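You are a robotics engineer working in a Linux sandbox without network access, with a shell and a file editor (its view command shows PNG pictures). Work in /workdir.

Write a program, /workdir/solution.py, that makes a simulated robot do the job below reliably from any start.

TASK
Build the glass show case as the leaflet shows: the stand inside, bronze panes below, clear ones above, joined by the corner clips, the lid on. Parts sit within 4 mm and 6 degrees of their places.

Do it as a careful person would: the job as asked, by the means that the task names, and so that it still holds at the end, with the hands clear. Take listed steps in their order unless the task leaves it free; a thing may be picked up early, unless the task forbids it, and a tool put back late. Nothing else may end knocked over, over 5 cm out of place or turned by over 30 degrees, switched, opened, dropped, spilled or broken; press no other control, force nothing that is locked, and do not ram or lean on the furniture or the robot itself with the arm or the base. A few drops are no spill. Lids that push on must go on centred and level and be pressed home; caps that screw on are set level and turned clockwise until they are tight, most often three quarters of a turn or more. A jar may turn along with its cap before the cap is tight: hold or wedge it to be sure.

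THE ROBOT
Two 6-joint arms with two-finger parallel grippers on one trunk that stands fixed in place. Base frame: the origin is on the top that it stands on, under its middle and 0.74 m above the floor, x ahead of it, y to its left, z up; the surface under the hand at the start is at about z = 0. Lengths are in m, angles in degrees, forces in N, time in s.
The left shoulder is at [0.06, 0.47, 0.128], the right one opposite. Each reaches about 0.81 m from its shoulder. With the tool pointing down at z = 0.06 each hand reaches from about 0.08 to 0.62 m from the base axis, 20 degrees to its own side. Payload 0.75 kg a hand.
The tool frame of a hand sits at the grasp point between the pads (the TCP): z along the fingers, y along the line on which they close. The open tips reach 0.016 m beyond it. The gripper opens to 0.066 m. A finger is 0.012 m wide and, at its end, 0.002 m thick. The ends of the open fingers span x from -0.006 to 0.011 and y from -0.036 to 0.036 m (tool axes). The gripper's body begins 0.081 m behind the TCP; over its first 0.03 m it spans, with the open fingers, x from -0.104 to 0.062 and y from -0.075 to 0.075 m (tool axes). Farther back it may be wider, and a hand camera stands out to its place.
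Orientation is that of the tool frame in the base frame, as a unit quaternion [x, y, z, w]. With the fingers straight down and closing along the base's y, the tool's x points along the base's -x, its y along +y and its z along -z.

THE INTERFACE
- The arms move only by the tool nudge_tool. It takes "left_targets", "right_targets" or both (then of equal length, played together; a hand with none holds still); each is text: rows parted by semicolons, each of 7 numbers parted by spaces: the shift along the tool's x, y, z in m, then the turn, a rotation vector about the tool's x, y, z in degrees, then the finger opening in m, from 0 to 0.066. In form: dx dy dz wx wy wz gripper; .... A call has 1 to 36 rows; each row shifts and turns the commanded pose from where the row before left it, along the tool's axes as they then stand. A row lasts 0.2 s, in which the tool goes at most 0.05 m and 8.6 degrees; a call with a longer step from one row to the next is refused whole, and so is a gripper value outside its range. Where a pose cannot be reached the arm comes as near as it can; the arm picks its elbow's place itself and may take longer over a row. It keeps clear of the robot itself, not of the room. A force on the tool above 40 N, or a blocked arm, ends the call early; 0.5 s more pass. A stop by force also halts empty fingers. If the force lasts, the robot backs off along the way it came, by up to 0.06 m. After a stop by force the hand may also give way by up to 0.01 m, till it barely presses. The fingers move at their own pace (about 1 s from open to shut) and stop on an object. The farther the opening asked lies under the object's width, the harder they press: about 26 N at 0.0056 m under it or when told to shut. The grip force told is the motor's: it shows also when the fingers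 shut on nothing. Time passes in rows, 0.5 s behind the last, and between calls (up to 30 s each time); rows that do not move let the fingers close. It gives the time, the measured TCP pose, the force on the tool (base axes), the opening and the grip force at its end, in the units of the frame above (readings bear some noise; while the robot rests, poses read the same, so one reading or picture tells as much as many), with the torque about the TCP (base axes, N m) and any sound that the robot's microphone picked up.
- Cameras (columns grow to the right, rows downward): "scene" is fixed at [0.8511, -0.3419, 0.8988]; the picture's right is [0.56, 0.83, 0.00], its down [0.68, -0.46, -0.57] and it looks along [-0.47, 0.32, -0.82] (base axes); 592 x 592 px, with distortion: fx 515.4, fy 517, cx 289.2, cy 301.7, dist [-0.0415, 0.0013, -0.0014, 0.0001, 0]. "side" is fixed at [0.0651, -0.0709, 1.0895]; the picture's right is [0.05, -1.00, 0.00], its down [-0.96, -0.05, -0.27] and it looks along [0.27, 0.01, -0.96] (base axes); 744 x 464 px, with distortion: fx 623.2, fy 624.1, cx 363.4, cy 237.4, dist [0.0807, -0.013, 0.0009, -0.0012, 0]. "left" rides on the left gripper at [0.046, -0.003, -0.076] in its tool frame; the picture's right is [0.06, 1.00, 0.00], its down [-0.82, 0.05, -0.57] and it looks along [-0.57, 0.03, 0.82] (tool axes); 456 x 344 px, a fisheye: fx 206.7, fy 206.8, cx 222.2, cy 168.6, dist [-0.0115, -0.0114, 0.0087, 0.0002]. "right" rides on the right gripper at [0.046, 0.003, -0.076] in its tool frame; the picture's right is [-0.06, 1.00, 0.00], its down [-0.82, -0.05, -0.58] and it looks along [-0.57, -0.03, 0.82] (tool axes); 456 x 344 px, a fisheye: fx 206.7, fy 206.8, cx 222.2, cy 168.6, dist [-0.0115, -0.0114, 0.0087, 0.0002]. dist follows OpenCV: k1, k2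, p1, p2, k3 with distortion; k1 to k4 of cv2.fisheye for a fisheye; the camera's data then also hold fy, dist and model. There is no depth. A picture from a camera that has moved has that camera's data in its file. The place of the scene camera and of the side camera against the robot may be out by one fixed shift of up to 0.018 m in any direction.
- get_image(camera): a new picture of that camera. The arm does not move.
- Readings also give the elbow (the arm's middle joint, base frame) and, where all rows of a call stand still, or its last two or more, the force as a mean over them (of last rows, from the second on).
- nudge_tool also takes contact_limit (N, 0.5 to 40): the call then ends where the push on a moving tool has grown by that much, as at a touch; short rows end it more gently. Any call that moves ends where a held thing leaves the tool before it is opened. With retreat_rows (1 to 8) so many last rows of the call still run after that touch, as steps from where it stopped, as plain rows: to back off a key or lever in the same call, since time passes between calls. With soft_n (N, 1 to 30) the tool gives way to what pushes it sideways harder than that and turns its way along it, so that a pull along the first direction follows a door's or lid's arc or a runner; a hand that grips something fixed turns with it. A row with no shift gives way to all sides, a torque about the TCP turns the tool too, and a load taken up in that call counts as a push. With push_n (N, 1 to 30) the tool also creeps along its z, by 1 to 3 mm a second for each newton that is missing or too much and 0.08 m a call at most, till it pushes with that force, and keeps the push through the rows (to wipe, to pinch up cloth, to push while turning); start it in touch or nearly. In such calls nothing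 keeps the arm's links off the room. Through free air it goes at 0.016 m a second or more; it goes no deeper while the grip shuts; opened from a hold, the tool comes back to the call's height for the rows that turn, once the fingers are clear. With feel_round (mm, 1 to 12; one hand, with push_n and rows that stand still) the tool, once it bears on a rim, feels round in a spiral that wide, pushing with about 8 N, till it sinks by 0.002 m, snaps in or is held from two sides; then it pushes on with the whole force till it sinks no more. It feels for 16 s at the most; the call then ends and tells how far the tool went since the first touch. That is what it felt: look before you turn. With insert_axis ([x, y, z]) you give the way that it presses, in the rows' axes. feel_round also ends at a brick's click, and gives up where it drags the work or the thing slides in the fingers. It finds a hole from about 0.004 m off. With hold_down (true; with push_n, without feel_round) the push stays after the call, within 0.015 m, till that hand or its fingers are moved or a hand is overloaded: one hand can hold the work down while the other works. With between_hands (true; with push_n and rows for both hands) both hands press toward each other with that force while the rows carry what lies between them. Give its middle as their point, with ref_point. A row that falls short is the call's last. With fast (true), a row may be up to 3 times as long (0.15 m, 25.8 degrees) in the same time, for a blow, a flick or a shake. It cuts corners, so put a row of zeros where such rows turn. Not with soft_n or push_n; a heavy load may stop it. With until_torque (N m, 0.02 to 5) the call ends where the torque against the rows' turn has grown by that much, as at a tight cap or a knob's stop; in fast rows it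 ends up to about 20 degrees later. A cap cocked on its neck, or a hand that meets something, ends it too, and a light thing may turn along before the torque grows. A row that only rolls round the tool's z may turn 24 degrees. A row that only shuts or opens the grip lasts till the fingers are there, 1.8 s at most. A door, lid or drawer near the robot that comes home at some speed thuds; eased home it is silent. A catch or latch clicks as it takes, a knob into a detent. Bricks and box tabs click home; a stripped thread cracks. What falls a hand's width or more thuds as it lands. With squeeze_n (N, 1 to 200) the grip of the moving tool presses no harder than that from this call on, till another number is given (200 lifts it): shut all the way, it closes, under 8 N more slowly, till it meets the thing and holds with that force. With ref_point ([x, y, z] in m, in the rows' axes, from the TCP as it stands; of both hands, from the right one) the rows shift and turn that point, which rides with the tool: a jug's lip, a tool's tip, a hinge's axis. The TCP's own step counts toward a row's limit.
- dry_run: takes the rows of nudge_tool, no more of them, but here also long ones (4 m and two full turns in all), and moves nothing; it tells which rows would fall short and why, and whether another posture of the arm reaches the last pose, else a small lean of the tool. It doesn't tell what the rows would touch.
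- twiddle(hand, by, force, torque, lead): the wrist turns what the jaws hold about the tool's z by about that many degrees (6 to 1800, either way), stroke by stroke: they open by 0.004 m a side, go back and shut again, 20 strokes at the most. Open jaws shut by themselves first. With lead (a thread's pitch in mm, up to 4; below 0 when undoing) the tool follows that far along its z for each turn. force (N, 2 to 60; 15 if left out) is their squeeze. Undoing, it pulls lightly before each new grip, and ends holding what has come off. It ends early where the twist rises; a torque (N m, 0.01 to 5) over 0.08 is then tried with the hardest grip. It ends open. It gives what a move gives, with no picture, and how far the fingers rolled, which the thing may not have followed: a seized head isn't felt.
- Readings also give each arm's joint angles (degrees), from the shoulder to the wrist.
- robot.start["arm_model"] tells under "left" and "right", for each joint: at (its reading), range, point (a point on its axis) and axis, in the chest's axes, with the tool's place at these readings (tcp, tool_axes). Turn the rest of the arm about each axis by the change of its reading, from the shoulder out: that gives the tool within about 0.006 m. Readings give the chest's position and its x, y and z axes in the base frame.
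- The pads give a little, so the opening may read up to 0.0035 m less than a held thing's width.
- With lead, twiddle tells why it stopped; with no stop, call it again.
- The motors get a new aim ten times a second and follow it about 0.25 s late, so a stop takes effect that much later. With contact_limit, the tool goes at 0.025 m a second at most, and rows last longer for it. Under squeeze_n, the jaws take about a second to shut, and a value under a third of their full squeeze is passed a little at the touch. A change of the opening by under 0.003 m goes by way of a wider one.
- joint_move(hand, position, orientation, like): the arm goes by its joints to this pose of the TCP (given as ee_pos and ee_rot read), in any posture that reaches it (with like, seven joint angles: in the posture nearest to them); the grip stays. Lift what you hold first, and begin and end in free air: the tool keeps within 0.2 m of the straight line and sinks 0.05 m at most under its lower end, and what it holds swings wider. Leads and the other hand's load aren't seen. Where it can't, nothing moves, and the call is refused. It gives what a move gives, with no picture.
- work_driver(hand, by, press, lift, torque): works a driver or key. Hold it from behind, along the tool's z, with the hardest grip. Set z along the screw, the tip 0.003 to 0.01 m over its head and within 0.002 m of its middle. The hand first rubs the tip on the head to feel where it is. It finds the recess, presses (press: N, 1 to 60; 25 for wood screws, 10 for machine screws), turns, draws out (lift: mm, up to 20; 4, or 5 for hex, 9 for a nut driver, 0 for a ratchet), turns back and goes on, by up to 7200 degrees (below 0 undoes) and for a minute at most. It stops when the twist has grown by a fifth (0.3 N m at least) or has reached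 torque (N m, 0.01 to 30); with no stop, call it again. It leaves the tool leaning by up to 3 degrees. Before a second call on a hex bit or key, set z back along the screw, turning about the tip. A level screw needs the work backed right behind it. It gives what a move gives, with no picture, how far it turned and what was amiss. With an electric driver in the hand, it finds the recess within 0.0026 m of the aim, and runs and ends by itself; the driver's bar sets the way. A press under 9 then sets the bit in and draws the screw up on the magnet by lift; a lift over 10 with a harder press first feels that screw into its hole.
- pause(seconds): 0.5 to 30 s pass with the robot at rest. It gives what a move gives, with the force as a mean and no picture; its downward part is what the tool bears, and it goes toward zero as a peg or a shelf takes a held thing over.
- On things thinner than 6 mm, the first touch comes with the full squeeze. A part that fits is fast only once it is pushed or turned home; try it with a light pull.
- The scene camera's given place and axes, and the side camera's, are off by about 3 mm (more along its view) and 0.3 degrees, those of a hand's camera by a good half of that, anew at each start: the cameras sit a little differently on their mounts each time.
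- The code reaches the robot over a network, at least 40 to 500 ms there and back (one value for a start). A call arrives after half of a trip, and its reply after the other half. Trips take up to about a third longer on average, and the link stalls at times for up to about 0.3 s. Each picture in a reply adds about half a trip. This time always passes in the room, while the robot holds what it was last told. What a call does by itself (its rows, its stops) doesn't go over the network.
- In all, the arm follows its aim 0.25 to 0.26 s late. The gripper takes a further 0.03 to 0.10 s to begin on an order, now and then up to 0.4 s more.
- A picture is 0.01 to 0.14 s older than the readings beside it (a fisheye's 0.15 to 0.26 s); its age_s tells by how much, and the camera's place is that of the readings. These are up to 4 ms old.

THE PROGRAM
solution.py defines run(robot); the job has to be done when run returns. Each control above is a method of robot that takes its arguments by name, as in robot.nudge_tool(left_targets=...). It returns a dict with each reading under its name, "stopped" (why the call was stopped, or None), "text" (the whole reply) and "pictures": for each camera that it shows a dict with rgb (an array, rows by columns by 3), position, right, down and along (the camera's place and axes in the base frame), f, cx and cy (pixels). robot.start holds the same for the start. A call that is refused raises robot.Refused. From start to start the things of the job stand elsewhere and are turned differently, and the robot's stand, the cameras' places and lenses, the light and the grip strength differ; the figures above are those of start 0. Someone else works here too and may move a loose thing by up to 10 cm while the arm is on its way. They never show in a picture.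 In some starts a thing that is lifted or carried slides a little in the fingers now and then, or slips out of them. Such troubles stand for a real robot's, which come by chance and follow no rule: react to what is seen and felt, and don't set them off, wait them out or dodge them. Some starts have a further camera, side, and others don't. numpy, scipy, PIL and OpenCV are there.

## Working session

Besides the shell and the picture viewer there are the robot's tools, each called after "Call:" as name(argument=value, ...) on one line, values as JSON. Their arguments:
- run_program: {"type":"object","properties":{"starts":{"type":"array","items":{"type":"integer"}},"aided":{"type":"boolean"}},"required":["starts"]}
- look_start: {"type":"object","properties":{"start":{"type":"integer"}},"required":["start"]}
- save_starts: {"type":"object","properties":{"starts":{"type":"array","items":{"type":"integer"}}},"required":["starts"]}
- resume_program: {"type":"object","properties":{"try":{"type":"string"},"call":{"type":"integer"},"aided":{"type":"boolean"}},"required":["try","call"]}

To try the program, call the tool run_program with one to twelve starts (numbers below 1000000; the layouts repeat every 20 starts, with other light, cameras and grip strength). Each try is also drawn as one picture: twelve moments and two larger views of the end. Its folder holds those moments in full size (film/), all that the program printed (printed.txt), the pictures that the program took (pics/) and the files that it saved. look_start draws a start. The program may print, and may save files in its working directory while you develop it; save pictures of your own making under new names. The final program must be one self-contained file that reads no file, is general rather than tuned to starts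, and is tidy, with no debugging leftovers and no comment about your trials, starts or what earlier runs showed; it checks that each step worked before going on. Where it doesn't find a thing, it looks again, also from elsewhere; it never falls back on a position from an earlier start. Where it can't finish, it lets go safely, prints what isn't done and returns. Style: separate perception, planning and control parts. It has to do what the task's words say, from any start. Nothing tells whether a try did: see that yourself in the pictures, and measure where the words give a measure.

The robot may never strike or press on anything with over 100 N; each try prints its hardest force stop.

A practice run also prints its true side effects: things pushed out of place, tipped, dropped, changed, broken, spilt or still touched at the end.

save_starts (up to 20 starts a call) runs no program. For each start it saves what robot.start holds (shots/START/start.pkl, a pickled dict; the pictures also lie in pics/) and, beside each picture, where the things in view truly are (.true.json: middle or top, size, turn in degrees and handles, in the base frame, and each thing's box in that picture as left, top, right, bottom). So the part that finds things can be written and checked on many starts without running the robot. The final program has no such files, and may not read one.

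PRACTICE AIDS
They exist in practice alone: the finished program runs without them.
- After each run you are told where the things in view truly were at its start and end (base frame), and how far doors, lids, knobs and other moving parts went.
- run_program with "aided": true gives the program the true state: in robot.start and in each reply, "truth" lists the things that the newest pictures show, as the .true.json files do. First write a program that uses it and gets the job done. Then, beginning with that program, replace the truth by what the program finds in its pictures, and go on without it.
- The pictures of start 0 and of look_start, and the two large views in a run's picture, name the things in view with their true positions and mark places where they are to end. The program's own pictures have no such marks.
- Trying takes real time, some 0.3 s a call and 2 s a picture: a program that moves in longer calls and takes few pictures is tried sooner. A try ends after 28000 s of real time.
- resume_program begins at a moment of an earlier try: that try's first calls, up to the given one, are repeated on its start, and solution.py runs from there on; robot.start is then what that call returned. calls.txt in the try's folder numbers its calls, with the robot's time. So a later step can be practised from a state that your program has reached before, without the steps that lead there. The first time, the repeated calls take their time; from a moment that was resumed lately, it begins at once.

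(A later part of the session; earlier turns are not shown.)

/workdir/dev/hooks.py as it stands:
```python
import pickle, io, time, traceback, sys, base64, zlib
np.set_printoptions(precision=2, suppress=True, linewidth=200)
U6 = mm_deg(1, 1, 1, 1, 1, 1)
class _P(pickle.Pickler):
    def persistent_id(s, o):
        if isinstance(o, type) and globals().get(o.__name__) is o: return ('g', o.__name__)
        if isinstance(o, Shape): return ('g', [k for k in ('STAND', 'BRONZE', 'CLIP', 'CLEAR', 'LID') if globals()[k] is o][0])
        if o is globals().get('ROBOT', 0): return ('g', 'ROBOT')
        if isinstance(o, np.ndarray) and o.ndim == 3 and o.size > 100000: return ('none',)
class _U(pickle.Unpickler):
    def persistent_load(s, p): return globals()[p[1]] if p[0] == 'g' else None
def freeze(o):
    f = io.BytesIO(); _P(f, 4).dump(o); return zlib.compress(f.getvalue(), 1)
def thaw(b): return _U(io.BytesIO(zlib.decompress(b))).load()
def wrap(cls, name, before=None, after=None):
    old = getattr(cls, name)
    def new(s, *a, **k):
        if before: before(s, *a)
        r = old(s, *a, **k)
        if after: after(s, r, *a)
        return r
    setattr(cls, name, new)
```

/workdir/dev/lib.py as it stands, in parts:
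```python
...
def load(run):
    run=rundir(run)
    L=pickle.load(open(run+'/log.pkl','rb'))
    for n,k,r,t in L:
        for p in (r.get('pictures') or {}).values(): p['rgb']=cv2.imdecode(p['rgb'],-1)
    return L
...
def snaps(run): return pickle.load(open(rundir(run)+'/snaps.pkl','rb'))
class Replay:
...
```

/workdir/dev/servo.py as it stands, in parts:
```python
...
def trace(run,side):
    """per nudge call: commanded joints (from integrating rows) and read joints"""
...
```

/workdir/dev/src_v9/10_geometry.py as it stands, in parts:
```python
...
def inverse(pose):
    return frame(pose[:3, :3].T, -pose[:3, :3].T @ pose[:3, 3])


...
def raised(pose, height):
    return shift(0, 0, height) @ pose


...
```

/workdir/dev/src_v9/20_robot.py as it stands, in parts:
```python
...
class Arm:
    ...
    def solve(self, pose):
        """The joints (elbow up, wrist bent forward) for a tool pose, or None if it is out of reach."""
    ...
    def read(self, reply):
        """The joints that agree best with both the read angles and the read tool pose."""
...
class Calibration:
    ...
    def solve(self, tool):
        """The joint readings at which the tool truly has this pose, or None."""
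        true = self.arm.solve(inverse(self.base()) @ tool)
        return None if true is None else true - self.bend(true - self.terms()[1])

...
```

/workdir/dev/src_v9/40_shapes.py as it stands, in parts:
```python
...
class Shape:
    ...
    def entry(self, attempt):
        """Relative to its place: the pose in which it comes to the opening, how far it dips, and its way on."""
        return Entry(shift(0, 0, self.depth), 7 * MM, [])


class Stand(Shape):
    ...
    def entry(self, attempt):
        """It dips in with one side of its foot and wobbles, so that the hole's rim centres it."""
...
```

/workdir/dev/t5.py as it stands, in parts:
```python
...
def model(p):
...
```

```bash
cd /workdir; for s in 406 340 352 362; do echo == $s; grep -v "judged\|meas \|   hold\|lined" runs/024_start$s/trace.txt | grep -m1 -B12 -A8 "TROUBLE" | cut -c1-170; done; python3 dev/slides.py "024_*" | grep -v "clip\|stand"
```

```text
== 406
315 let_go
317    moved r 8 off -0.2 0.6 1.2 0.3 -0.3 0.3 
319 CHECKED clear pane -0.2 -0.2 -3.2 -0.2 0.0 -0.2
319 FETCH clear pane right from 131.0 -175.0 15.0 rest - lean 24 t 1596
321    moved r 43 off -0.1 2.2 1.5 0.2 -0.1 0.3 
323    moved r 10 off 0.3 0.6 0.2 0.1 -0.1 -0.3 
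325    moved r 5 off -0.3 0.6 -2.1 -0.0 0.2 0.4 
326   slide 0.0
327    moved r 3 off -0.1 -0.0 0.4 0.0 -0.3 0.1 
327 DELIVER right to 61.0 -0.0 139.0 final cost 1.0 lean 24
327 insert
328    moved l 22 off 0.8 -1.8 0.1 0.1 0.1 0.0 
328 TROUBLE there is no free way for the right arm
328 recover
328 DELIVER right to -61.0 0.0 139.0 final cost 0.3 lean 24
328 insert
329    moved r 21 off 1.4 0.4 -1.8 -0.4 0.4 -0.2 
331    moved l 50 off 0.2 0.1 1.6 -0.3 0.3 0.3 
331   watcher at -133.9 57.0 87.2
333   survey keys -0.1 -1.8 50.4 | -0.4 -1.5 42.2 rot 0.5 4.3 0.2 seat -0.9 0.4 -0.2 -0.0 0.0 -0.3 w 4.3
334    moved r 6 off 0.4 0.7 -0.3 0.0 -0.1 0.0 
== 340
350 let_go
352    moved r 8 off -0.6 -0.4 3.2 0.3 -0.2 -0.0 
354 CHECKED clear pane -0.9 -0.7 -2.8 -0.1 -0.5 0.3
354 FETCH clear pane right from 5.0 -175.0 15.0 rest - lean 20 t 1763
355    moved r 17 off -0.7 1.2 1.4 -0.1 0.0 0.1 
357    moved r 10 off -0.6 -0.3 1.0 -0.1 0.1 0.1 
359    moved r 5 off 1.2 -0.5 -0.4 -0.2 -0.0 -0.2 
360   slide 0.0
361    moved r 3 off 0.0 -0.2 1.1 -0.0 -0.0 -0.1 
361 DELIVER right to 61.0 -0.0 139.0 final cost 1.0 lean 20
361 insert
362    moved l 21 off -0.3 3.2 1.7 0.1 -0.2 0.2 
362 TROUBLE there is no free way for the right arm
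362 recover
362 DELIVER right to -61.0 0.0 139.0 final cost 0.2 lean 20
362 insert
363    moved r 17 off 0.4 1.1 -1.0 -0.3 0.0 0.1 
364    moved l 26 off 0.6 -0.7 -3.4 0.8 0.0 -0.5 
364   watcher at -46.8 115.0 108.7
366   survey keys -6.0 -2.0 52.1 | -7.1 -2.5 36.4 rot -0.0 8.3 -0.3 seat -1.4 -0.3 0.1 0.0 -0.0 0.2 w 4.3
367    moved r 6 off -0.4 -0.7 -0.5 -0.4 -0.1 -0.0 
== 352
44 let_go
46    moved l 5 off -0.0 -2.4 0.9 -0.2 -0.2 -0.0 
48 CHECKED stand -0.6 0.3 -1.1 -0.5 0.4 -0.3
48 FETCH bronze pane left from 5.0 175.0 15.0 rest - lean 30 t 423
49    moved l 9 off -1.2 -0.4 1.2 -0.0 -0.2 -0.2 
51    moved l 10 off 0.5 -1.2 0.7 -0.2 0.3 -0.1 
53    moved l 5 off 0.6 0.5 -0.8 0.2 0.1 -0.2 
54   slide 0.0
55    moved l 3 off 2.0 -0.2 -0.0 0.3 0.0 0.1 
55 DELIVER left to -0.0 -61.0 27.3 final cost 0.7 lean 30
55 insert
57    moved r 36 off 0.2 -0.4 0.0 0.0 -0.2 -0.1 
57 TROUBLE there is no free way for the left arm
57 recover
57 DELIVER left to -61.0 0.0 27.3 final cost 0.2 lean 30
57 insert
58    moved l 9 off 0.4 0.0 -0.1 0.3 0.3 -0.1 
60    moved r 57 off 0.1 -0.4 0.4 0.2 -0.2 -0.1 
60   watcher at -132.5 -53.6 85.2
62   survey keys -5.4 -0.8 53.4 | -5.6 -0.7 46.2 rot 0.2 3.8 0.0 seat 0.0 0.0 0.0 0.0 0.0 0.0 w 4.1
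63    moved l 6 off -0.9 -0.6 0.9 0.1 0.2 -0.3 
== 362
118    moved l 4 off -0.8 0.1 -0.1 -0.1 0.2 -0.1 
120 CHECKED stand 0.0 -0.2 -0.8 -0.5 0.1 -0.0
120 FETCH bronze pane left from 5.0 175.0 15.0 rest - lean 30 t 715
121    moved l 9 off 1.4 0.2 -1.2 -0.3 -0.2 -0.1 
123    moved l 10 off 1.9 -0.5 1.3 -0.5 0.0 -0.3 
124    moved l 1 off 1.6 -0.6 0.9 -0.3 -0.2 -0.1 
126    moved l 5 off -0.1 1.1 -3.4 0.2 0.0 0.1 
127   slide 0.0
128    moved l 4 off 0.7 0.8 -1.3 0.0 -0.2 0.2 
128 DELIVER left to -0.0 -61.0 27.3 final cost 0.7 lean 30
128 insert
130    moved r 38 off 0.3 -1.7 0.1 -0.1 -0.1 0.2 
130 TROUBLE there is no free way for the left arm
130 recover
130 DELIVER left to -61.0 0.0 27.3 final cost 0.2 lean 30
130 insert
131    moved l 9 off 2.3 0.6 0.1 -0.1 -0.1 -0.2 
133    moved r 54 off 0.8 -1.6 0.9 0.1 -0.4 -0.1 
133   watcher at -133.3 -57.4 85.8
135   survey keys -0.5 -2.2 47.3 | -0.5 -2.3 47.0 rot 0.0 0.1 -0.0 seat 0.0 0.0 0.0 0.0 0.0 0.0 w 4.3
136    moved l 6 off 2.2 0.8 -1.4 0.1 -0.2 -0.2 
340 122 l bronze pane moved [ 1. -0. -5.] w 4.1 after 10s moved l 22 -0.1
368 467 r case lid moved [ -1.  -1. -34.] w 0.0 after 3s 
368 486 r case lid moved [ 2.  1. -5.] w 24.5 after 9s moved r 22 -0.2
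414 321 r clear pane moved [ -0. -15. -36.] w 4.3 after 2s moved r 5 -0.2
435 410 r clear pane moved [ 0. -0. -5.] w 4.2 after 46s 
```

```bash
cd /workdir; cat > /tmp/a.py <<'E'
exec(open('dev/lib.py').read())
for run,at in (('24:406',327),('24:340',361),('24:352',55),('24:362',128)):
    L=load(run)
    for tag,i,b in snaps(run):
        if tag=='insert' and i==at:
            ROBOT=Replay(L,i);B,hand,place=thaw(b)
            hover = raised(place @ hand.part.shape.entry(0).touch, B.HOVER) @ inverse(hand.hold)
            print(run,'low',np.degrees(hand.model.solve(place@inverse(hand.hold))).round(),'high',np.degrees(hand.model.solve(raised(place@inverse(hand.hold),.05))).round(),[np.degrees(hand.model.solve(raised(hover,h))).round() for h in (.022,.014)])
E
python3 /tmp/a.py; for r in 021 024; do echo $r; cat runs/${r}_*/trace.txt | grep -A1 "^[0-9]* *   hold" | grep -B1 "survey keys [^|]*|[^|]* rot" | grep hold | awk '{a=$7<0?-$7:$7; h[int(a/2)*2]++} END{for(k in h) printf "%s:%d ",k,h[k]; print ""}'; done; grep -c FAILED runs/02[14]_*/trace.txt | sed 's/runs.//;s/.trace.txt//' | tr '\n' ' '
```

```text
021
0:476 2:61 4:17 6:7 
024
0:498 2:69 4:29 6:9 8:2 48:4 
021_start361:4 021_start363:6 021_start364:1 021_start367:1 021_start368:9 021_start371:7 021_start373:4 021_start375:1 021_start376:3 021_start377:4 021_start378:4 021_start382:3 024_start340:4 024_start352:5 024_start362:9 024_start368:3 024_start406:1 024_start414:2 024_start419:4 024_start435:5 024_start441:4 024_start445:1 024_start447:12 024_start458:2 AttributeError: 'NoneType' object has no attribute 'degrees'

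The above exception was the direct cause of the following exception:

Traceback (most recent call last):
  File "/tmp/a.py", line 8, in <module>
    print(run,'low',np.degrees(hand.model.solve(place@inverse(hand.hold))).round(),'high',np.degrees(hand.model.solve(raised(place@inverse(hand.hold),.05))).round(),[np.degrees(hand.model.solve(raised(hover,h))).round() for h in (.022,.014)])
                                                                                                                                                                      ~~~~~~~~~~^^^^^^^^^^^^^^^^^^^^^^^^^^^^^^^^^^^
TypeError: loop of ufunc does not support argument 0 of type NoneType which has no callable degrees method
```

```bash
cd /workdir; cat > dev/tally.py <<'E'
import sys,glob,collections,re
for pat in sys.argv[1:]:
    C=collections.defaultdict(collections.Counter)
    for f in sorted(glob.glob('runs/%s_*/trace.txt'%pat)):
        name=None
        for l in open(f):
            w=l.split()
            if w[1]=='FETCH': name=w[2]
            if w[1]=='insert': n=0
            if w[1]=='FAILED': n+=1
            if w[1]=='ENTERED':
                C[name][n]+=1
                if n>1: print('  ',f[5:17],w[0],name,n)
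            if 'would not go in' in l: C[name]['X']+=1;print('  ',f[5:17],w[0],name,'X')
    print(pat,{k:dict(v) for k,v in C.items()})
E
python3 dev/tally.py 020 021 024; grep -v "judged\|meas \|moved" runs/024_start362/trace.txt | grep -B52 -A3 "would not go" | cut -c1-150
```

```text
   020_start340 71 stand 2
   020_start342 68 stand 2
   020_start342 136 bronze 2
   020_start346 207 bronze 3
   020_start348 175 bronze 3
   020_start348 340 clip 2
   020_start349 238 clip 2
   020_start350 181 bronze 3
   020_start352 67 stand 2
   020_start354 225 clip 2
   020_start354 338 clip 3
   020_start359 163 bronze 4
   020_start362 130 stand 2
   020_start362 350 clip 2
   020_start362 467 clip 2
020 {'stand': {2: 4, 0: 8}, 'bronze': {0: 35, 1: 9, 2: 1, 3: 3, 4: 1}, 'clip': {0: 35, 1: 6, 2: 5, 3: 1}, 'clear': {0: 39, 1: 2}, 'lid': {0: 10}}
   021_start361 423 clip 2
   021_start363 294 clip 5
   021_start368 237 bronze 5
   021_start368 382 clip 2
   021_start371 336 clip 5
   021_start373 223 bronze 3
   021_start378 133 bronze 2
   021_start382 125 bronze 2
021 {'stand': {0: 11, 1: 1}, 'bronze': {1: 10, 0: 34, 5: 1, 3: 1, 2: 2}, 'clip': {0: 35, 2: 2, 5: 2, 1: 9}, 'clear': {0: 43, 1: 1}, 'lid': {0: 11}}
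   024_start340 71 stand 2
   024_start340 321 clip 2
   024_start352 197 bronze 2
   024_start362 242 bronze X
   024_start368 201 bronze 2
   024_start414 445 clear 2
   024_start419 549 clear 2
   024_start435 375 clear 3
   024_start435 457 clear 2
   024_start441 200 clip 2
   024_start447 87 stand 5
   024_start447 202 bronze 2
   024_start447 455 clear 3
   024_start458 433 clear 2
024 {'stand': {2: 1, 0: 9, 1: 1, 5: 1}, 'bronze': {0: 42, 1: 4, 2: 3, 'X': 1}, 'clip': {0: 42, 2: 2, 1: 4}, 'clear': {0: 33, 1: 6, 2: 4, 3: 2}, 'lid': {0: 9}}
165   survey keys -2.1 1.3 53.7 | -2.3 1.5 46.7 rot 0.4 3.7 0.1 seat 0.0 0.0 0.0 0.0 0.0 0.0 w 4.4
167    lined 0.1 -0.2 0.4 | 0.1 -0.2 0.1 rot -0.2 -0.2 0.0
169    hold 0.7 -0.2 -0.7 -0.2 0.4 0.1
169   survey keys -3.1 0.9 30.6 | -3.4 1.0 22.9 rot 0.4 4.0 0.0 seat 0.0 0.0 0.0 0.0 0.0 0.0 w 4.4
169    lined -0.2 -0.1 0.4 | -0.2 -0.1 0.1 rot -0.3 -0.2 -0.0
170    stroked, above aim by 4.8 at 3.4 -62.3 46.6
171   FAILED
174    hold 1.5 0.1 0.1 -0.6 0.9 0.4
174   survey keys 4.5 -0.1 20.5 | 4.1 -0.4 29.5 rot -0.1 -4.7 -0.2 seat 0.0 0.0 0.0 0.0 0.0 0.0 w 4.4
177    lined -0.0 0.4 0.2 | -0.0 0.6 -0.1 rot -0.5 -0.1 -0.1
178    stroked, above aim by 3.4 at -2.9 -61.8 45.2
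179   FAILED
181   watcher at -84.7 -210.6 124.8
183    hold 0.7 -0.2 -1.2 -0.3 0.6 0.2
183   survey keys -2.3 2.6 30.7 | -2.6 2.8 22.5 rot 0.5 4.3 0.1 seat 0.0 0.0 0.0 0.0 0.0 0.0 w 4.5
185    lined -0.1 0.1 0.4 | -0.1 0.3 0.1 rot -0.1 -0.1 -0.1
186    stroked, above aim by 4.8 at 3.7 -63.2 46.6
187   FAILED
190    hold 1.5 -0.4 -1.0 0.6 0.8 -0.3
190   survey keys 2.9 0.4 21.0 | 2.6 0.6 29.0 rot 1.0 -4.2 0.1 seat 0.0 0.0 0.0 0.0 0.0 0.0 w 4.3
194    lined -0.5 0.3 -0.0 | -0.5 0.5 0.0 rot 0.2 0.0 -0.1
195    stroked, above aim by 0.3 at -4.3 -61.7 42.1
199    hold 2.1 -0.5 2.7 -1.0 1.8 0.4
199   survey keys 0.9 1.8 1.5 | 0.9 0.8 2.2 rot -1.1 -0.3 -0.5 seat 0.0 0.0 0.0 0.0 0.0 0.0 w 4.3
202    hold 2.3 0.0 5.5 -0.3 -4.0 0.4
202   survey keys -7.9 2.1 6.1 | -8.5 1.4 -5.0 rot 0.9 5.9 -0.4 seat 0.0 0.0 0.0 0.0 0.0 0.0 w 4.2
202   FAILED
204   watcher at 105.7 -260.4 148.6
206    hold 1.4 0.5 -1.4 -0.3 -6.1 0.3
206   survey keys -6.0 0.6 39.9 | -6.6 1.5 28.2 rot 0.5 6.2 0.5 seat 0.0 0.0 0.0 0.0 0.0 0.0 w 4.4
209    lined -0.3 0.1 -0.1 | -0.3 0.5 -0.1 rot -0.6 -0.0 -0.2
211    hold 1.3 0.7 -1.7 -0.4 -6.4 0.2
211   survey keys -3.5 0.2 27.0 | -3.8 0.7 18.8 rot -0.3 4.3 0.3 seat 0.0 0.0 0.0 0.0 0.0 0.0 w 4.4
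215    lined -0.7 0.3 -0.0 | -0.7 0.4 -0.1 rot -0.3 -0.0 -0.1
217    hold 1.1 0.8 -1.1 -0.4 -6.6 0.2
217   survey keys -4.1 0.5 27.0 | -4.4 0.8 18.8 rot 0.1 4.3 0.1 seat 0.0 0.0 0.0 0.0 0.0 0.0 w 4.4
218    lined 0.4 -0.1 0.1 | 0.4 -0.0 -0.0 rot -0.2 -0.1 -0.1
220    hold 1.2 0.4 -1.6 -0.3 -6.6 0.2
220   survey keys -2.1 0.9 27.1 | -2.4 1.0 19.6 rot 0.2 4.0 0.1 seat 0.0 0.0 0.0 0.0 0.0 0.0 w 4.4
221    stroked, above aim by 9.5 at 2.1 -62.2 51.3
222   FAILED
225    hold 2.1 0.1 -2.1 0.5 -6.0 -0.2
225   survey keys 3.4 1.8 25.2 | 3.1 1.8 33.4 rot 1.6 -4.3 0.1 seat 0.0 0.0 0.0 0.0 0.0 0.0 w 4.4
230    lined -0.8 0.9 -0.2 | -0.8 1.0 -0.0 rot -0.1 0.1 -0.0
232    hold 2.4 0.9 -2.7 -0.6 -5.7 0.3
232   survey keys 3.0 -0.8 18.8 | 2.7 -1.2 26.6 rot -1.0 -4.1 -0.2 seat 0.0 0.0 0.0 0.0 0.0 0.0 w 4.4
233    lined 0.2 0.1 0.0 | 0.2 -0.1 -0.0 rot -0.2 -0.0 0.1
235    hold 2.3 0.3 -2.7 -0.3 -6.5 0.1
235   survey keys 1.7 1.9 23.2 | 1.5 1.7 29.0 rot 0.7 -3.0 -0.1 seat 0.0 0.0 0.0 0.0 0.0 0.0 w 4.4
239    lined -0.8 2.0 -0.2 | -0.8 1.9 0.0 rot 0.8 0.1 0.0
240    stroked, above aim by 0.7 at -3.8 -63.8 42.5
241   FAILED
242 TROUBLE the bronze pane would not go in
242 recover
243 DELIVER left to 5.0 175.0 15.0 regrip cost 0.0 lean 13
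243 insert
```

```bash
cd /workdir; t(){ awk -v a=$2 -v b=$3 '$1>=a && $1<=b' runs/024_start$1/trace.txt | grep -v "judged\|meas \|moved\|lined" | cut -c1-150; }; t 435 335 378; t 447 415 457; t 458 402 435
```

```text
336    stroked, above aim by 4.0 at -1.0 -60.0 156.5
337   FAILED
340    hold 0.8 -0.2 -3.8 1.0 1.9 0.2
340   survey keys 2.3 0.5 23.0 | 2.2 0.3 27.7 rot 0.2 -2.5 -0.1 seat 1.0 0.9 0.2 0.0 0.0 -0.2 w 4.3
345    stroked, above aim by 6.2 at 6.9 -59.5 158.7
346   FAILED
348   watcher at -139.4 140.7 172.1
350    hold 1.0 0.1 -2.7 0.7 2.8 0.0
350   survey keys 0.6 6.4 29.2 | 0.2 4.3 20.0 rot 0.9 4.8 -1.1 seat 0.2 0.1 0.0 -0.0 -0.1 0.9 w 4.3
357    hold 0.4 -0.3 -2.1 0.7 2.7 0.0
357   survey keys -1.6 -0.9 27.8 | -1.9 0.3 21.0 rot -0.2 3.6 0.7 seat 0.3 0.7 -0.0 -0.0 -0.0 0.4 w 4.3
362    stroked, above aim by 4.4 at -1.1 -57.7 156.7
363   FAILED
366    hold 0.7 -0.6 -2.1 0.7 2.9 -0.1
366   survey keys 3.4 -1.3 21.1 | 3.2 -1.1 28.4 rot 0.4 -3.8 0.1 seat 0.6 0.5 0.0 -0.0 -0.0 0.0 w 4.3
371    stroked, above aim by 0.5 at 4.1 -61.4 152.8
375    hold 2.2 0.8 -2.3 0.6 3.6 0.1
375   survey keys 0.7 2.6 0.5 | 0.7 1.2 -0.5 rot 0.6 0.5 -0.8 seat 0.8 0.9 -0.0 -0.0 -0.0 0.3 w 4.3
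375   ENTERED
375 true_up
378    hold 1.6 0.2 -1.8 0.8 3.9 0.2
378   survey keys 1.4 0.2 -0.1 | 1.4 -0.5 -0.1 rot 0.5 -0.0 -0.4 seat 0.5 -0.6 0.0 -0.0 -0.0 0.3 w 4.3
415    stroked, above aim by 3.7 at -1.4 -60.3 156.1
416   FAILED
419    hold 0.3 0.1 2.5 0.8 0.5 0.2
419   survey keys 2.6 0.4 22.0 | 2.3 1.2 29.9 rot -0.1 -4.2 0.4 seat 1.7 0.7 0.3 0.0 0.0 -0.1 w 4.6
421    stroked, above aim by 3.2 at 4.0 -59.1 155.8
422   FAILED
426   watcher at -83.0 208.4 120.7
428    hold 0.1 -0.2 1.9 0.6 1.0 -0.0
428   survey keys 0.1 6.5 29.0 | -0.4 2.9 19.9 rot 0.0 4.8 -1.9 seat 0.2 -0.9 -0.1 -0.0 -0.1 2.3 w 4.6
433    hold 0.1 -0.3 2.1 0.6 1.0 0.0
433   survey keys -2.9 -2.2 29.6 | -3.2 1.3 23.3 rot -0.6 3.3 1.9 seat -0.0 0.1 0.0 0.0 0.0 0.4 w 4.6
439    hold 0.2 -0.2 2.3 0.6 1.3 0.0
439   survey keys -3.2 0.7 27.4 | -3.5 1.4 19.9 rot -0.3 3.9 0.4 seat -0.0 0.1 0.1 -0.0 -0.0 -0.2 w 4.6
440    stroked, above aim by 3.9 at -2.9 -59.2 156.3
441   FAILED
444    hold 0.0 -0.6 2.0 0.6 1.2 0.1
444   survey keys 1.9 -2.5 22.5 | 1.6 -6.1 30.0 rot -0.2 -3.9 -1.9 seat 0.5 0.7 0.0 -0.0 -0.0 1.9 w 4.6
448    hold -0.1 -0.3 1.8 0.6 1.2 0.1
448   survey keys 2.5 -2.2 21.3 | 2.1 1.3 29.3 rot -0.2 -4.2 1.8 seat 0.5 -0.4 0.1 -0.0 -0.0 0.2 w 4.6
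451    stroked, above aim by 0.7 at 3.6 -63.6 153.1
455    hold 0.0 -0.3 2.1 0.9 1.4 0.4
455   survey keys -0.3 -2.5 -0.8 | -0.4 -6.8 -1.0 rot -0.4 0.1 -2.3 seat -0.7 3.6 0.2 0.0 0.0 2.1 w 4.6
455   ENTERED
455 true_up
455 let_go
404    hold -1.7 -0.1 -3.6 0.9 0.5 0.3
404   survey keys 0.5 0.5 1.8 | 0.5 0.6 3.1 rot -0.5 -0.7 0.1 seat 2.7 0.7 -0.1 -0.0 0.0 0.0 w 4.4
404   FAILED
406   watcher at 87.0 85.0 170.3
408    hold -1.5 -0.3 -0.1 1.0 -0.0 0.3
408   survey keys -1.3 0.8 25.3 | -1.7 1.8 16.7 rot -0.4 4.5 0.6 seat 2.7 0.3 0.0 0.0 -0.0 0.2 w 4.4
415    hold -1.4 -0.4 0.2 0.1 -0.1 0.1
415   survey keys -2.9 0.5 31.7 | -3.1 0.4 25.0 rot -0.4 3.5 -0.1 seat 2.4 0.2 -0.0 0.0 -0.0 0.2 w 4.4
422    hold -1.8 -0.7 0.3 0.8 0.0 0.2
422   survey keys -2.9 3.2 25.8 | -3.1 2.5 19.0 rot 1.1 3.6 -0.4 seat 2.9 0.6 0.1 0.0 -0.0 0.5 w 4.4
428    hold -1.8 -0.4 -0.1 0.8 -0.3 0.2
428   survey keys -2.2 0.2 27.4 | -2.4 1.0 19.5 rot 0.8 4.2 0.4 seat 2.6 0.1 0.0 0.0 -0.0 0.2 w 4.4
429    stroked, above aim by -0.8 at 63.6 -1.9 151.5
433    hold -1.4 -0.1 1.8 -0.0 -0.3 -0.1
433   survey keys 2.0 -0.0 -2.5 | 2.0 0.1 -2.0 rot -0.9 -0.3 0.1 seat 3.0 0.2 0.1 0.1 -0.0 0.1 w 4.4
433   ENTERED
433 true_up
```

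```bash
cd /workdir; ls; ls dev; wc -l src/*.py; diff -r dev/src_v8 src | head -500
```

```text
dev
pics
runs
shots
solution.py
src
start0
v
V.pkl
base.py
bench.py
cal.pkl
cal2.pkl
clipP.pkl
cliptest.py
crops.py
cuetest.py
depth.py
det.py
det2.py
e1.py
e2.py
e3.py
e4.py
ed.py
fails.py
feat.py
feat2.py
featfit.py
featfit2.py
final_v1.py
holdjumps.py
hooks.py
ikfit.py
inhand.py
jumps.py
kin.py
lagfit.py
lessons.py
lessons2.py
lib.py
lib_old.py
lifttest.py
logger.py
meas.py
mk.sh
mkres.py
mkviews.py
mon.sh
monte.py
paneplan.py
perview.py
pic.py
pix.npy
pix.py
pixplot.py
plan.py
pp.py
redet.py
relook.py
remeas.py
res.py
servo.py
slides.py
slidetest.py
slipview.py
src_old
src_v1
src_v2
src_v3
src_v4
src_v5
src_v6
src_v7
src_v8
src_v9
t.py
t10.py
t11.py
t12.py
t13.py
t14.py
t2.py
t3.py
t4.py
t5.py
t6.py
t7.py
t8.py
t9.py
tally.py
tr.py
truth.py
truthparts.py
unloc.py
unused.py
views
vis0.py
vlib.py
w106.bin
w128.bin
w149.bin
w192.bin
w20.bin
w213.bin
w237.bin
w259.bin
w340.bin
w341.bin
w342.bin
w345.bin
w346.bin
w348.bin
w349.bin
w350.bin
w359.bin
w41.bin
w62.bin
w84.bin
x1.py
x2.py
x3.py
x4.py
x5.py
x6.py
x7.py
x_depth.py
   169 src/10_geometry.py
   173 src/20_robot.py
   286 src/30_tracker.py
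   304 src/40_shapes.py
   262 src/50_world.py
   237 src/55_search.py
   121 src/60_planning.py
   232 src/65_choices.py
   272 src/70_control.py
   388 src/80_job.py
  2444 total
diff -r dev/src_v8/20_robot.py src/20_robot.py
103a104,106
> Forecast = collections.namedtuple("Forecast", "pose spread slopes")
> 
> 
113a117
>     TOO_ODD = 26
117c121
<         self.x, self.covariance = np.zeros(len(self.SPREAD)), np.eye(len(self.SPREAD))
---
>         self.x, self.covariance, self.lessons = np.zeros(len(self.SPREAD)), np.eye(len(self.SPREAD)), []
147c151
<         """A pose predicted from the unknowns, its spread, and the gain that turns a fit of it into a lesson."""
---
>         """A pose predicted from the unknowns, its spread, and how it changes with them."""
151,152c155
<         spread = np.linalg.cholesky(slopes @ self.covariance @ slopes.T + np.diag(noise ** 2))
<         return pose, spread, self.covariance @ slopes.T @ np.linalg.inv(spread).T
---
>         return Forecast(pose, np.linalg.cholesky(slopes @ self.covariance @ slopes.T + np.diag(noise ** 2)), slopes)
154,156c157,171
<     def learn(self, gain, fit):
<         self.x = self.x + gain @ fit.x
<         self.covariance = self.covariance - gain @ (np.eye(6) - fit.covariance) @ gain.T
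---
>     def learn(self, forecast, fit, noise):
>         """Adds what a fit about a forecast tells. Earlier lessons that do not square with all the others are left aside."""
>         spread, doubt = forecast.spread, np.linalg.inv(fit.information + 1e-6 * np.eye(6))
>         weights = np.linalg.inv(np.linalg.cholesky(spread @ doubt @ spread.T + np.diag(noise ** 2)))
>         self.lessons.append(weights @ np.c_[forecast.slopes, forecast.slopes @ self.x + spread @ (fit.x + doubt @ fit.x)])
>         lessons = np.array(self.lessons)
>         while True:
>             rows, values = lessons[..., :-1], lessons[..., -1]
>             self.covariance = np.linalg.inv(np.eye(len(self.x)) + np.einsum("nia,nib->ab", rows, rows))
>             self.x = self.covariance @ np.einsum("nia,ni->a", rows, values)
>             misses, freedom = values - rows @ self.x, np.eye(6) - rows @ self.covariance @ rows.transpose(0, 2, 1)
>             oddness = np.einsum("ni,nij,nj->n", misses, np.linalg.inv(freedom), misses)
>             if oddness.max() < self.TOO_ODD or oddness.argmax() == len(lessons) - 1:
>                 return
>             lessons = np.delete(lessons, oddness.argmax(), 0)
diff -r dev/src_v8/30_tracker.py src/30_tracker.py
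47,48c47,48
<         self.pose, self.spread, self.located = self.read_pose, None, False
<         self.hand = self.blockers = None
---
>         self.pose = self.read_pose
>         self.spread = self.hand = self.blockers = None
diff -r dev/src_v8/40_shapes.py src/40_shapes.py
120c120
<     sliding, longest_slide = mm_deg(2, 0, 2, 0, 3, 0), 8
---
>     sliding, slides = mm_deg(2, 0, 2, 0, 3, 0), (0, 8)
130a131,133
>     def drawback(self, grip):
>         return float(self.makeshift(grip))
> 
175c178,179
<     grips = turned_grips(grips_at((0, 0, 92), EY, -EZ, (0, 15, 30), 5) + grips_at((5, 0, 95), EY, -EZ, (42,), 5)
---
>     grips = turned_grips(grips_at((0, 0, 77), EY, -EZ, (0, 12, 24), 5) + grips_at((22, 0, 77), EY, -EZ, (20, 30, 42), 5)
>                          + grips_at((0, 0, 92), EY, -EZ, (0, 15, 30), 5) + grips_at((5, 0, 95), EY, -EZ, (42,), 5)
181c185
<     sliding, longest_slide = mm_deg(5, 0, 5, 0, 2, 0), 18
---
>     sliding, slides = mm_deg(5, 0, 5, 0, 2, 0), (0, 16, 28)
183c187
<     play = 16 * MM
---
>     play = 12 * MM
191a196,199
>     def drawback(self, grip):
>         """Held near its upper edge, it leaves the fingers after a short slide."""
>         return 1.5 * (apply(grip.tool, PAD)[2] > 85 * MM)
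> 
200a209,220
> 
> 
> class PaneEdgeOn:
>     """A pane as the hand that holds it sees it: a strip, whose ends tell most about how it lies."""
> 
>     ENDS = np.array([[(x, y, z) for y in (-1.6, 1.6)] for x, z in corners((-54.5, 54.5), (0, 109))]) * MM
> 
>     def __init__(self, pane):
>         self.pane = pane
> 
>     def marks(self, eye):
>         return self.pane.marks(eye) + eye.outline(eye.lines(self.ENDS, weights=7), self.pane.body)
diff -r dev/src_v8/50_world.py src/50_world.py
193,194c193,194
<         model, view.hand = hand.model, hand
<         view.pose, view.spread, gain = model.expect(lambda x: model.camera(hand.joints, x), self.VIEW_NOISE)
---
>         view.hand = hand
>         view.pose, view.spread, _ = hand.expect_camera(self.VIEW_NOISE)
196a197,202
>         if not self.find_camera(hand, view, self.VIEW_NOISE):
>             self.find_camera(hand, view, 9 * self.VIEW_NOISE)
>         return view
> 
>     def find_camera(self, hand, view, noise):
>         """Fits the camera's pose to the landmarks; tells whether they were recognised."""
198,206c204,212
<         doubt = view.doubt(view.spread, 0.2)
<         fit = Fit(lambda x: [Sighting(view, shape, view.pose @ motion(view.spread @ x), pose) for shape, pose in landmarks], 6,
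<                   lambda x: hiders, (int(min(2 * doubt, 50)), 9, 3) if doubt > 6 else (7, 3), 20000 if doubt > 6 else 600)
<         support, count = fit.support()
<         view.located = support > (0.45 if doubt > 6 else 0.35) and count > (100 if doubt > 6 else 15)
<         if view.located:
<             view.pose = view.pose @ motion(view.spread @ fit.x)
<             view.spread = view.spread @ np.linalg.cholesky(fit.covariance)
<             model.learn(gain, fit)
---
>         pose, spread, _ = forecast = hand.expect_camera(noise)
>         doubt = view.doubt(spread, 0.2)
>         reaches, tries, least = ((int(min(3 * doubt, 50)), 9, 3), 20000, (0.48, 100)) if doubt > 6 else ((7, 3), 600, (0.35, 15))
>         fit = Fit(lambda x: [Sighting(view, shape, pose @ motion(spread @ x), at) for shape, at in landmarks], 6,
>                   lambda x: hiders, reaches, tries)
>         recognised = np.greater(fit.support(), least).all()
>         if recognised:
>             view.pose, view.spread = pose @ motion(spread @ fit.x), spread @ np.linalg.cholesky(fit.covariance)
>             hand.model.learn(forecast, fit, self.VIEW_NOISE)
208c214
<         return view
---
>         return recognised
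212c218
<         seat, spread, gain = model.expect(model.seat, self.SEAT_NOISE)
---
>         seat, spread, _ = forecast = model.expect(model.seat, self.SEAT_NOISE)
216c222
<             model.learn(gain, fit)
---
>             model.learn(forecast, fit, self.SEAT_NOISE)
diff -r dev/src_v8/55_search.py src/55_search.py
220c220
<         slips += [scan(slid, turned) for slid in (0, part.shape.longest_slide) for turned in (-36, -18, 0, 18, 36)]
---
>         slips += [scan(slid, turned) for slid in part.shape.slides for turned in (-36, -18, 0, 18, 36)]
225,229c225,235
< def dangles(sight, view, hand):
<     """Whether a held pane, which the hand's camera sees edge on, has slid right down to the fingertips."""
<     part, pose = hand.part, view.pose @ inverse(hand.model.seat()) @ hand.hold
<     held, slid = (sight.measure([view], {part: (raised(pose, -drop), 0.6 * hand.spread_of_part())})[part] for drop in (0, 20 * MM))
<     return slid.support > held.support + 0.16
---
> def slide_of_pane(view, hand):
>     """How far a held pane has slid down between the pads, from the picture of that hand's camera."""
>     shape, camera = PaneEdgeOn(hand.part.shape), hand.model.camera(hand.joints)
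>     spread = hand.spread_of_part() * (0.8, 0.8, 0.8, 1, 0.4, 1)
> 
>     def support(drop):
>         pose = raised(hand.part.pose, -drop)
>         return Fit(lambda x: [Sighting(view, shape, camera, pose @ motion(spread @ x[:6]), Pane.swell * x[6])], 7,
>                    lambda x: None, (9, 3), 2000).support()[0]
> 
>     return max(np.arange(0, 40, 5) * MM, key=lambda drop: support(drop) - 0.03 * (drop > 0))
diff -r dev/src_v8/65_choices.py src/65_choices.py
86c86
<         """The cost of reaching across the case, of a makeshift grip, and of grips like those that led nowhere."""
---
>         """The cost of reaching across the case, of a poor grip, and of grips like those that led nowhere."""
89c89
<         return 1.2 * across + self.shape.makeshift(grip) + sum(alike)
---
>         return 1.2 * across + self.shape.drawback(grip) + sum(alike)
diff -r dev/src_v8/70_control.py src/70_control.py
62a63,65
>     def expect_camera(self, noise):
>         return self.model.expect(lambda x: self.model.camera(self.joints, x), noise)
> 
213c216,217
<         for height in np.array([22, 15, 10, 5, 0]) * MM:
---
>         heights = np.array([22, 15, 10, 5, 0]) * MM
>         for height in heights[heights < self.tool()[2, 3] - tool[2, 3] - 4 * MM]:
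diff -r dev/src_v8/80_job.py src/80_job.py
130,135c130,145
<         if not self.holds_well(hand) and len(part.failures) < 2:
<             hand.lower(tool)
<             part.pose = pose
<             self.let_go(hand)
<             self.world.forget(part)
<             raise Trouble(f"the {part.shape.name} lay badly in the fingers")
---
>         if isinstance(part.shape, Pane):
>             slid = slide_of_pane(self.sight.look(hand), hand)
>             hand.grasp(part, hand.grip, raised(part.pose, -slid))
>             if apply(hand.tool(), PAD)[2] > part.top() - 4 * MM and len(part.failures) < 2:
>                 self.put_back(hand, raised(tool, slid - 4 * MM), pose)
>             hand.glide([raised(tool, LIFT + max(slid, 18 * MM))], 7 * MM, True)
>         elif not self.holds_well(hand) and len(part.failures) < 2:
>             self.put_back(hand, tool, pose)
> 
>     def put_back(self, hand, tool, pose):
>         part = hand.part
>         hand.lower(tool)
>         part.pose = pose
>         self.let_go(hand)
>         self.world.forget(part)
>         raise Trouble(f"the {part.shape.name} lay badly in the fingers")
138,141c148,149
<         part, view = hand.part, self.sight.look(hand)
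<         if isinstance(part.shape, Pane):
<             return not dangles(self.sight, view, hand)
<         self.measure_held(hand, [view], {})
---
>         part = hand.part
>         self.measure_held(hand, [self.sight.look(hand)], {})
```

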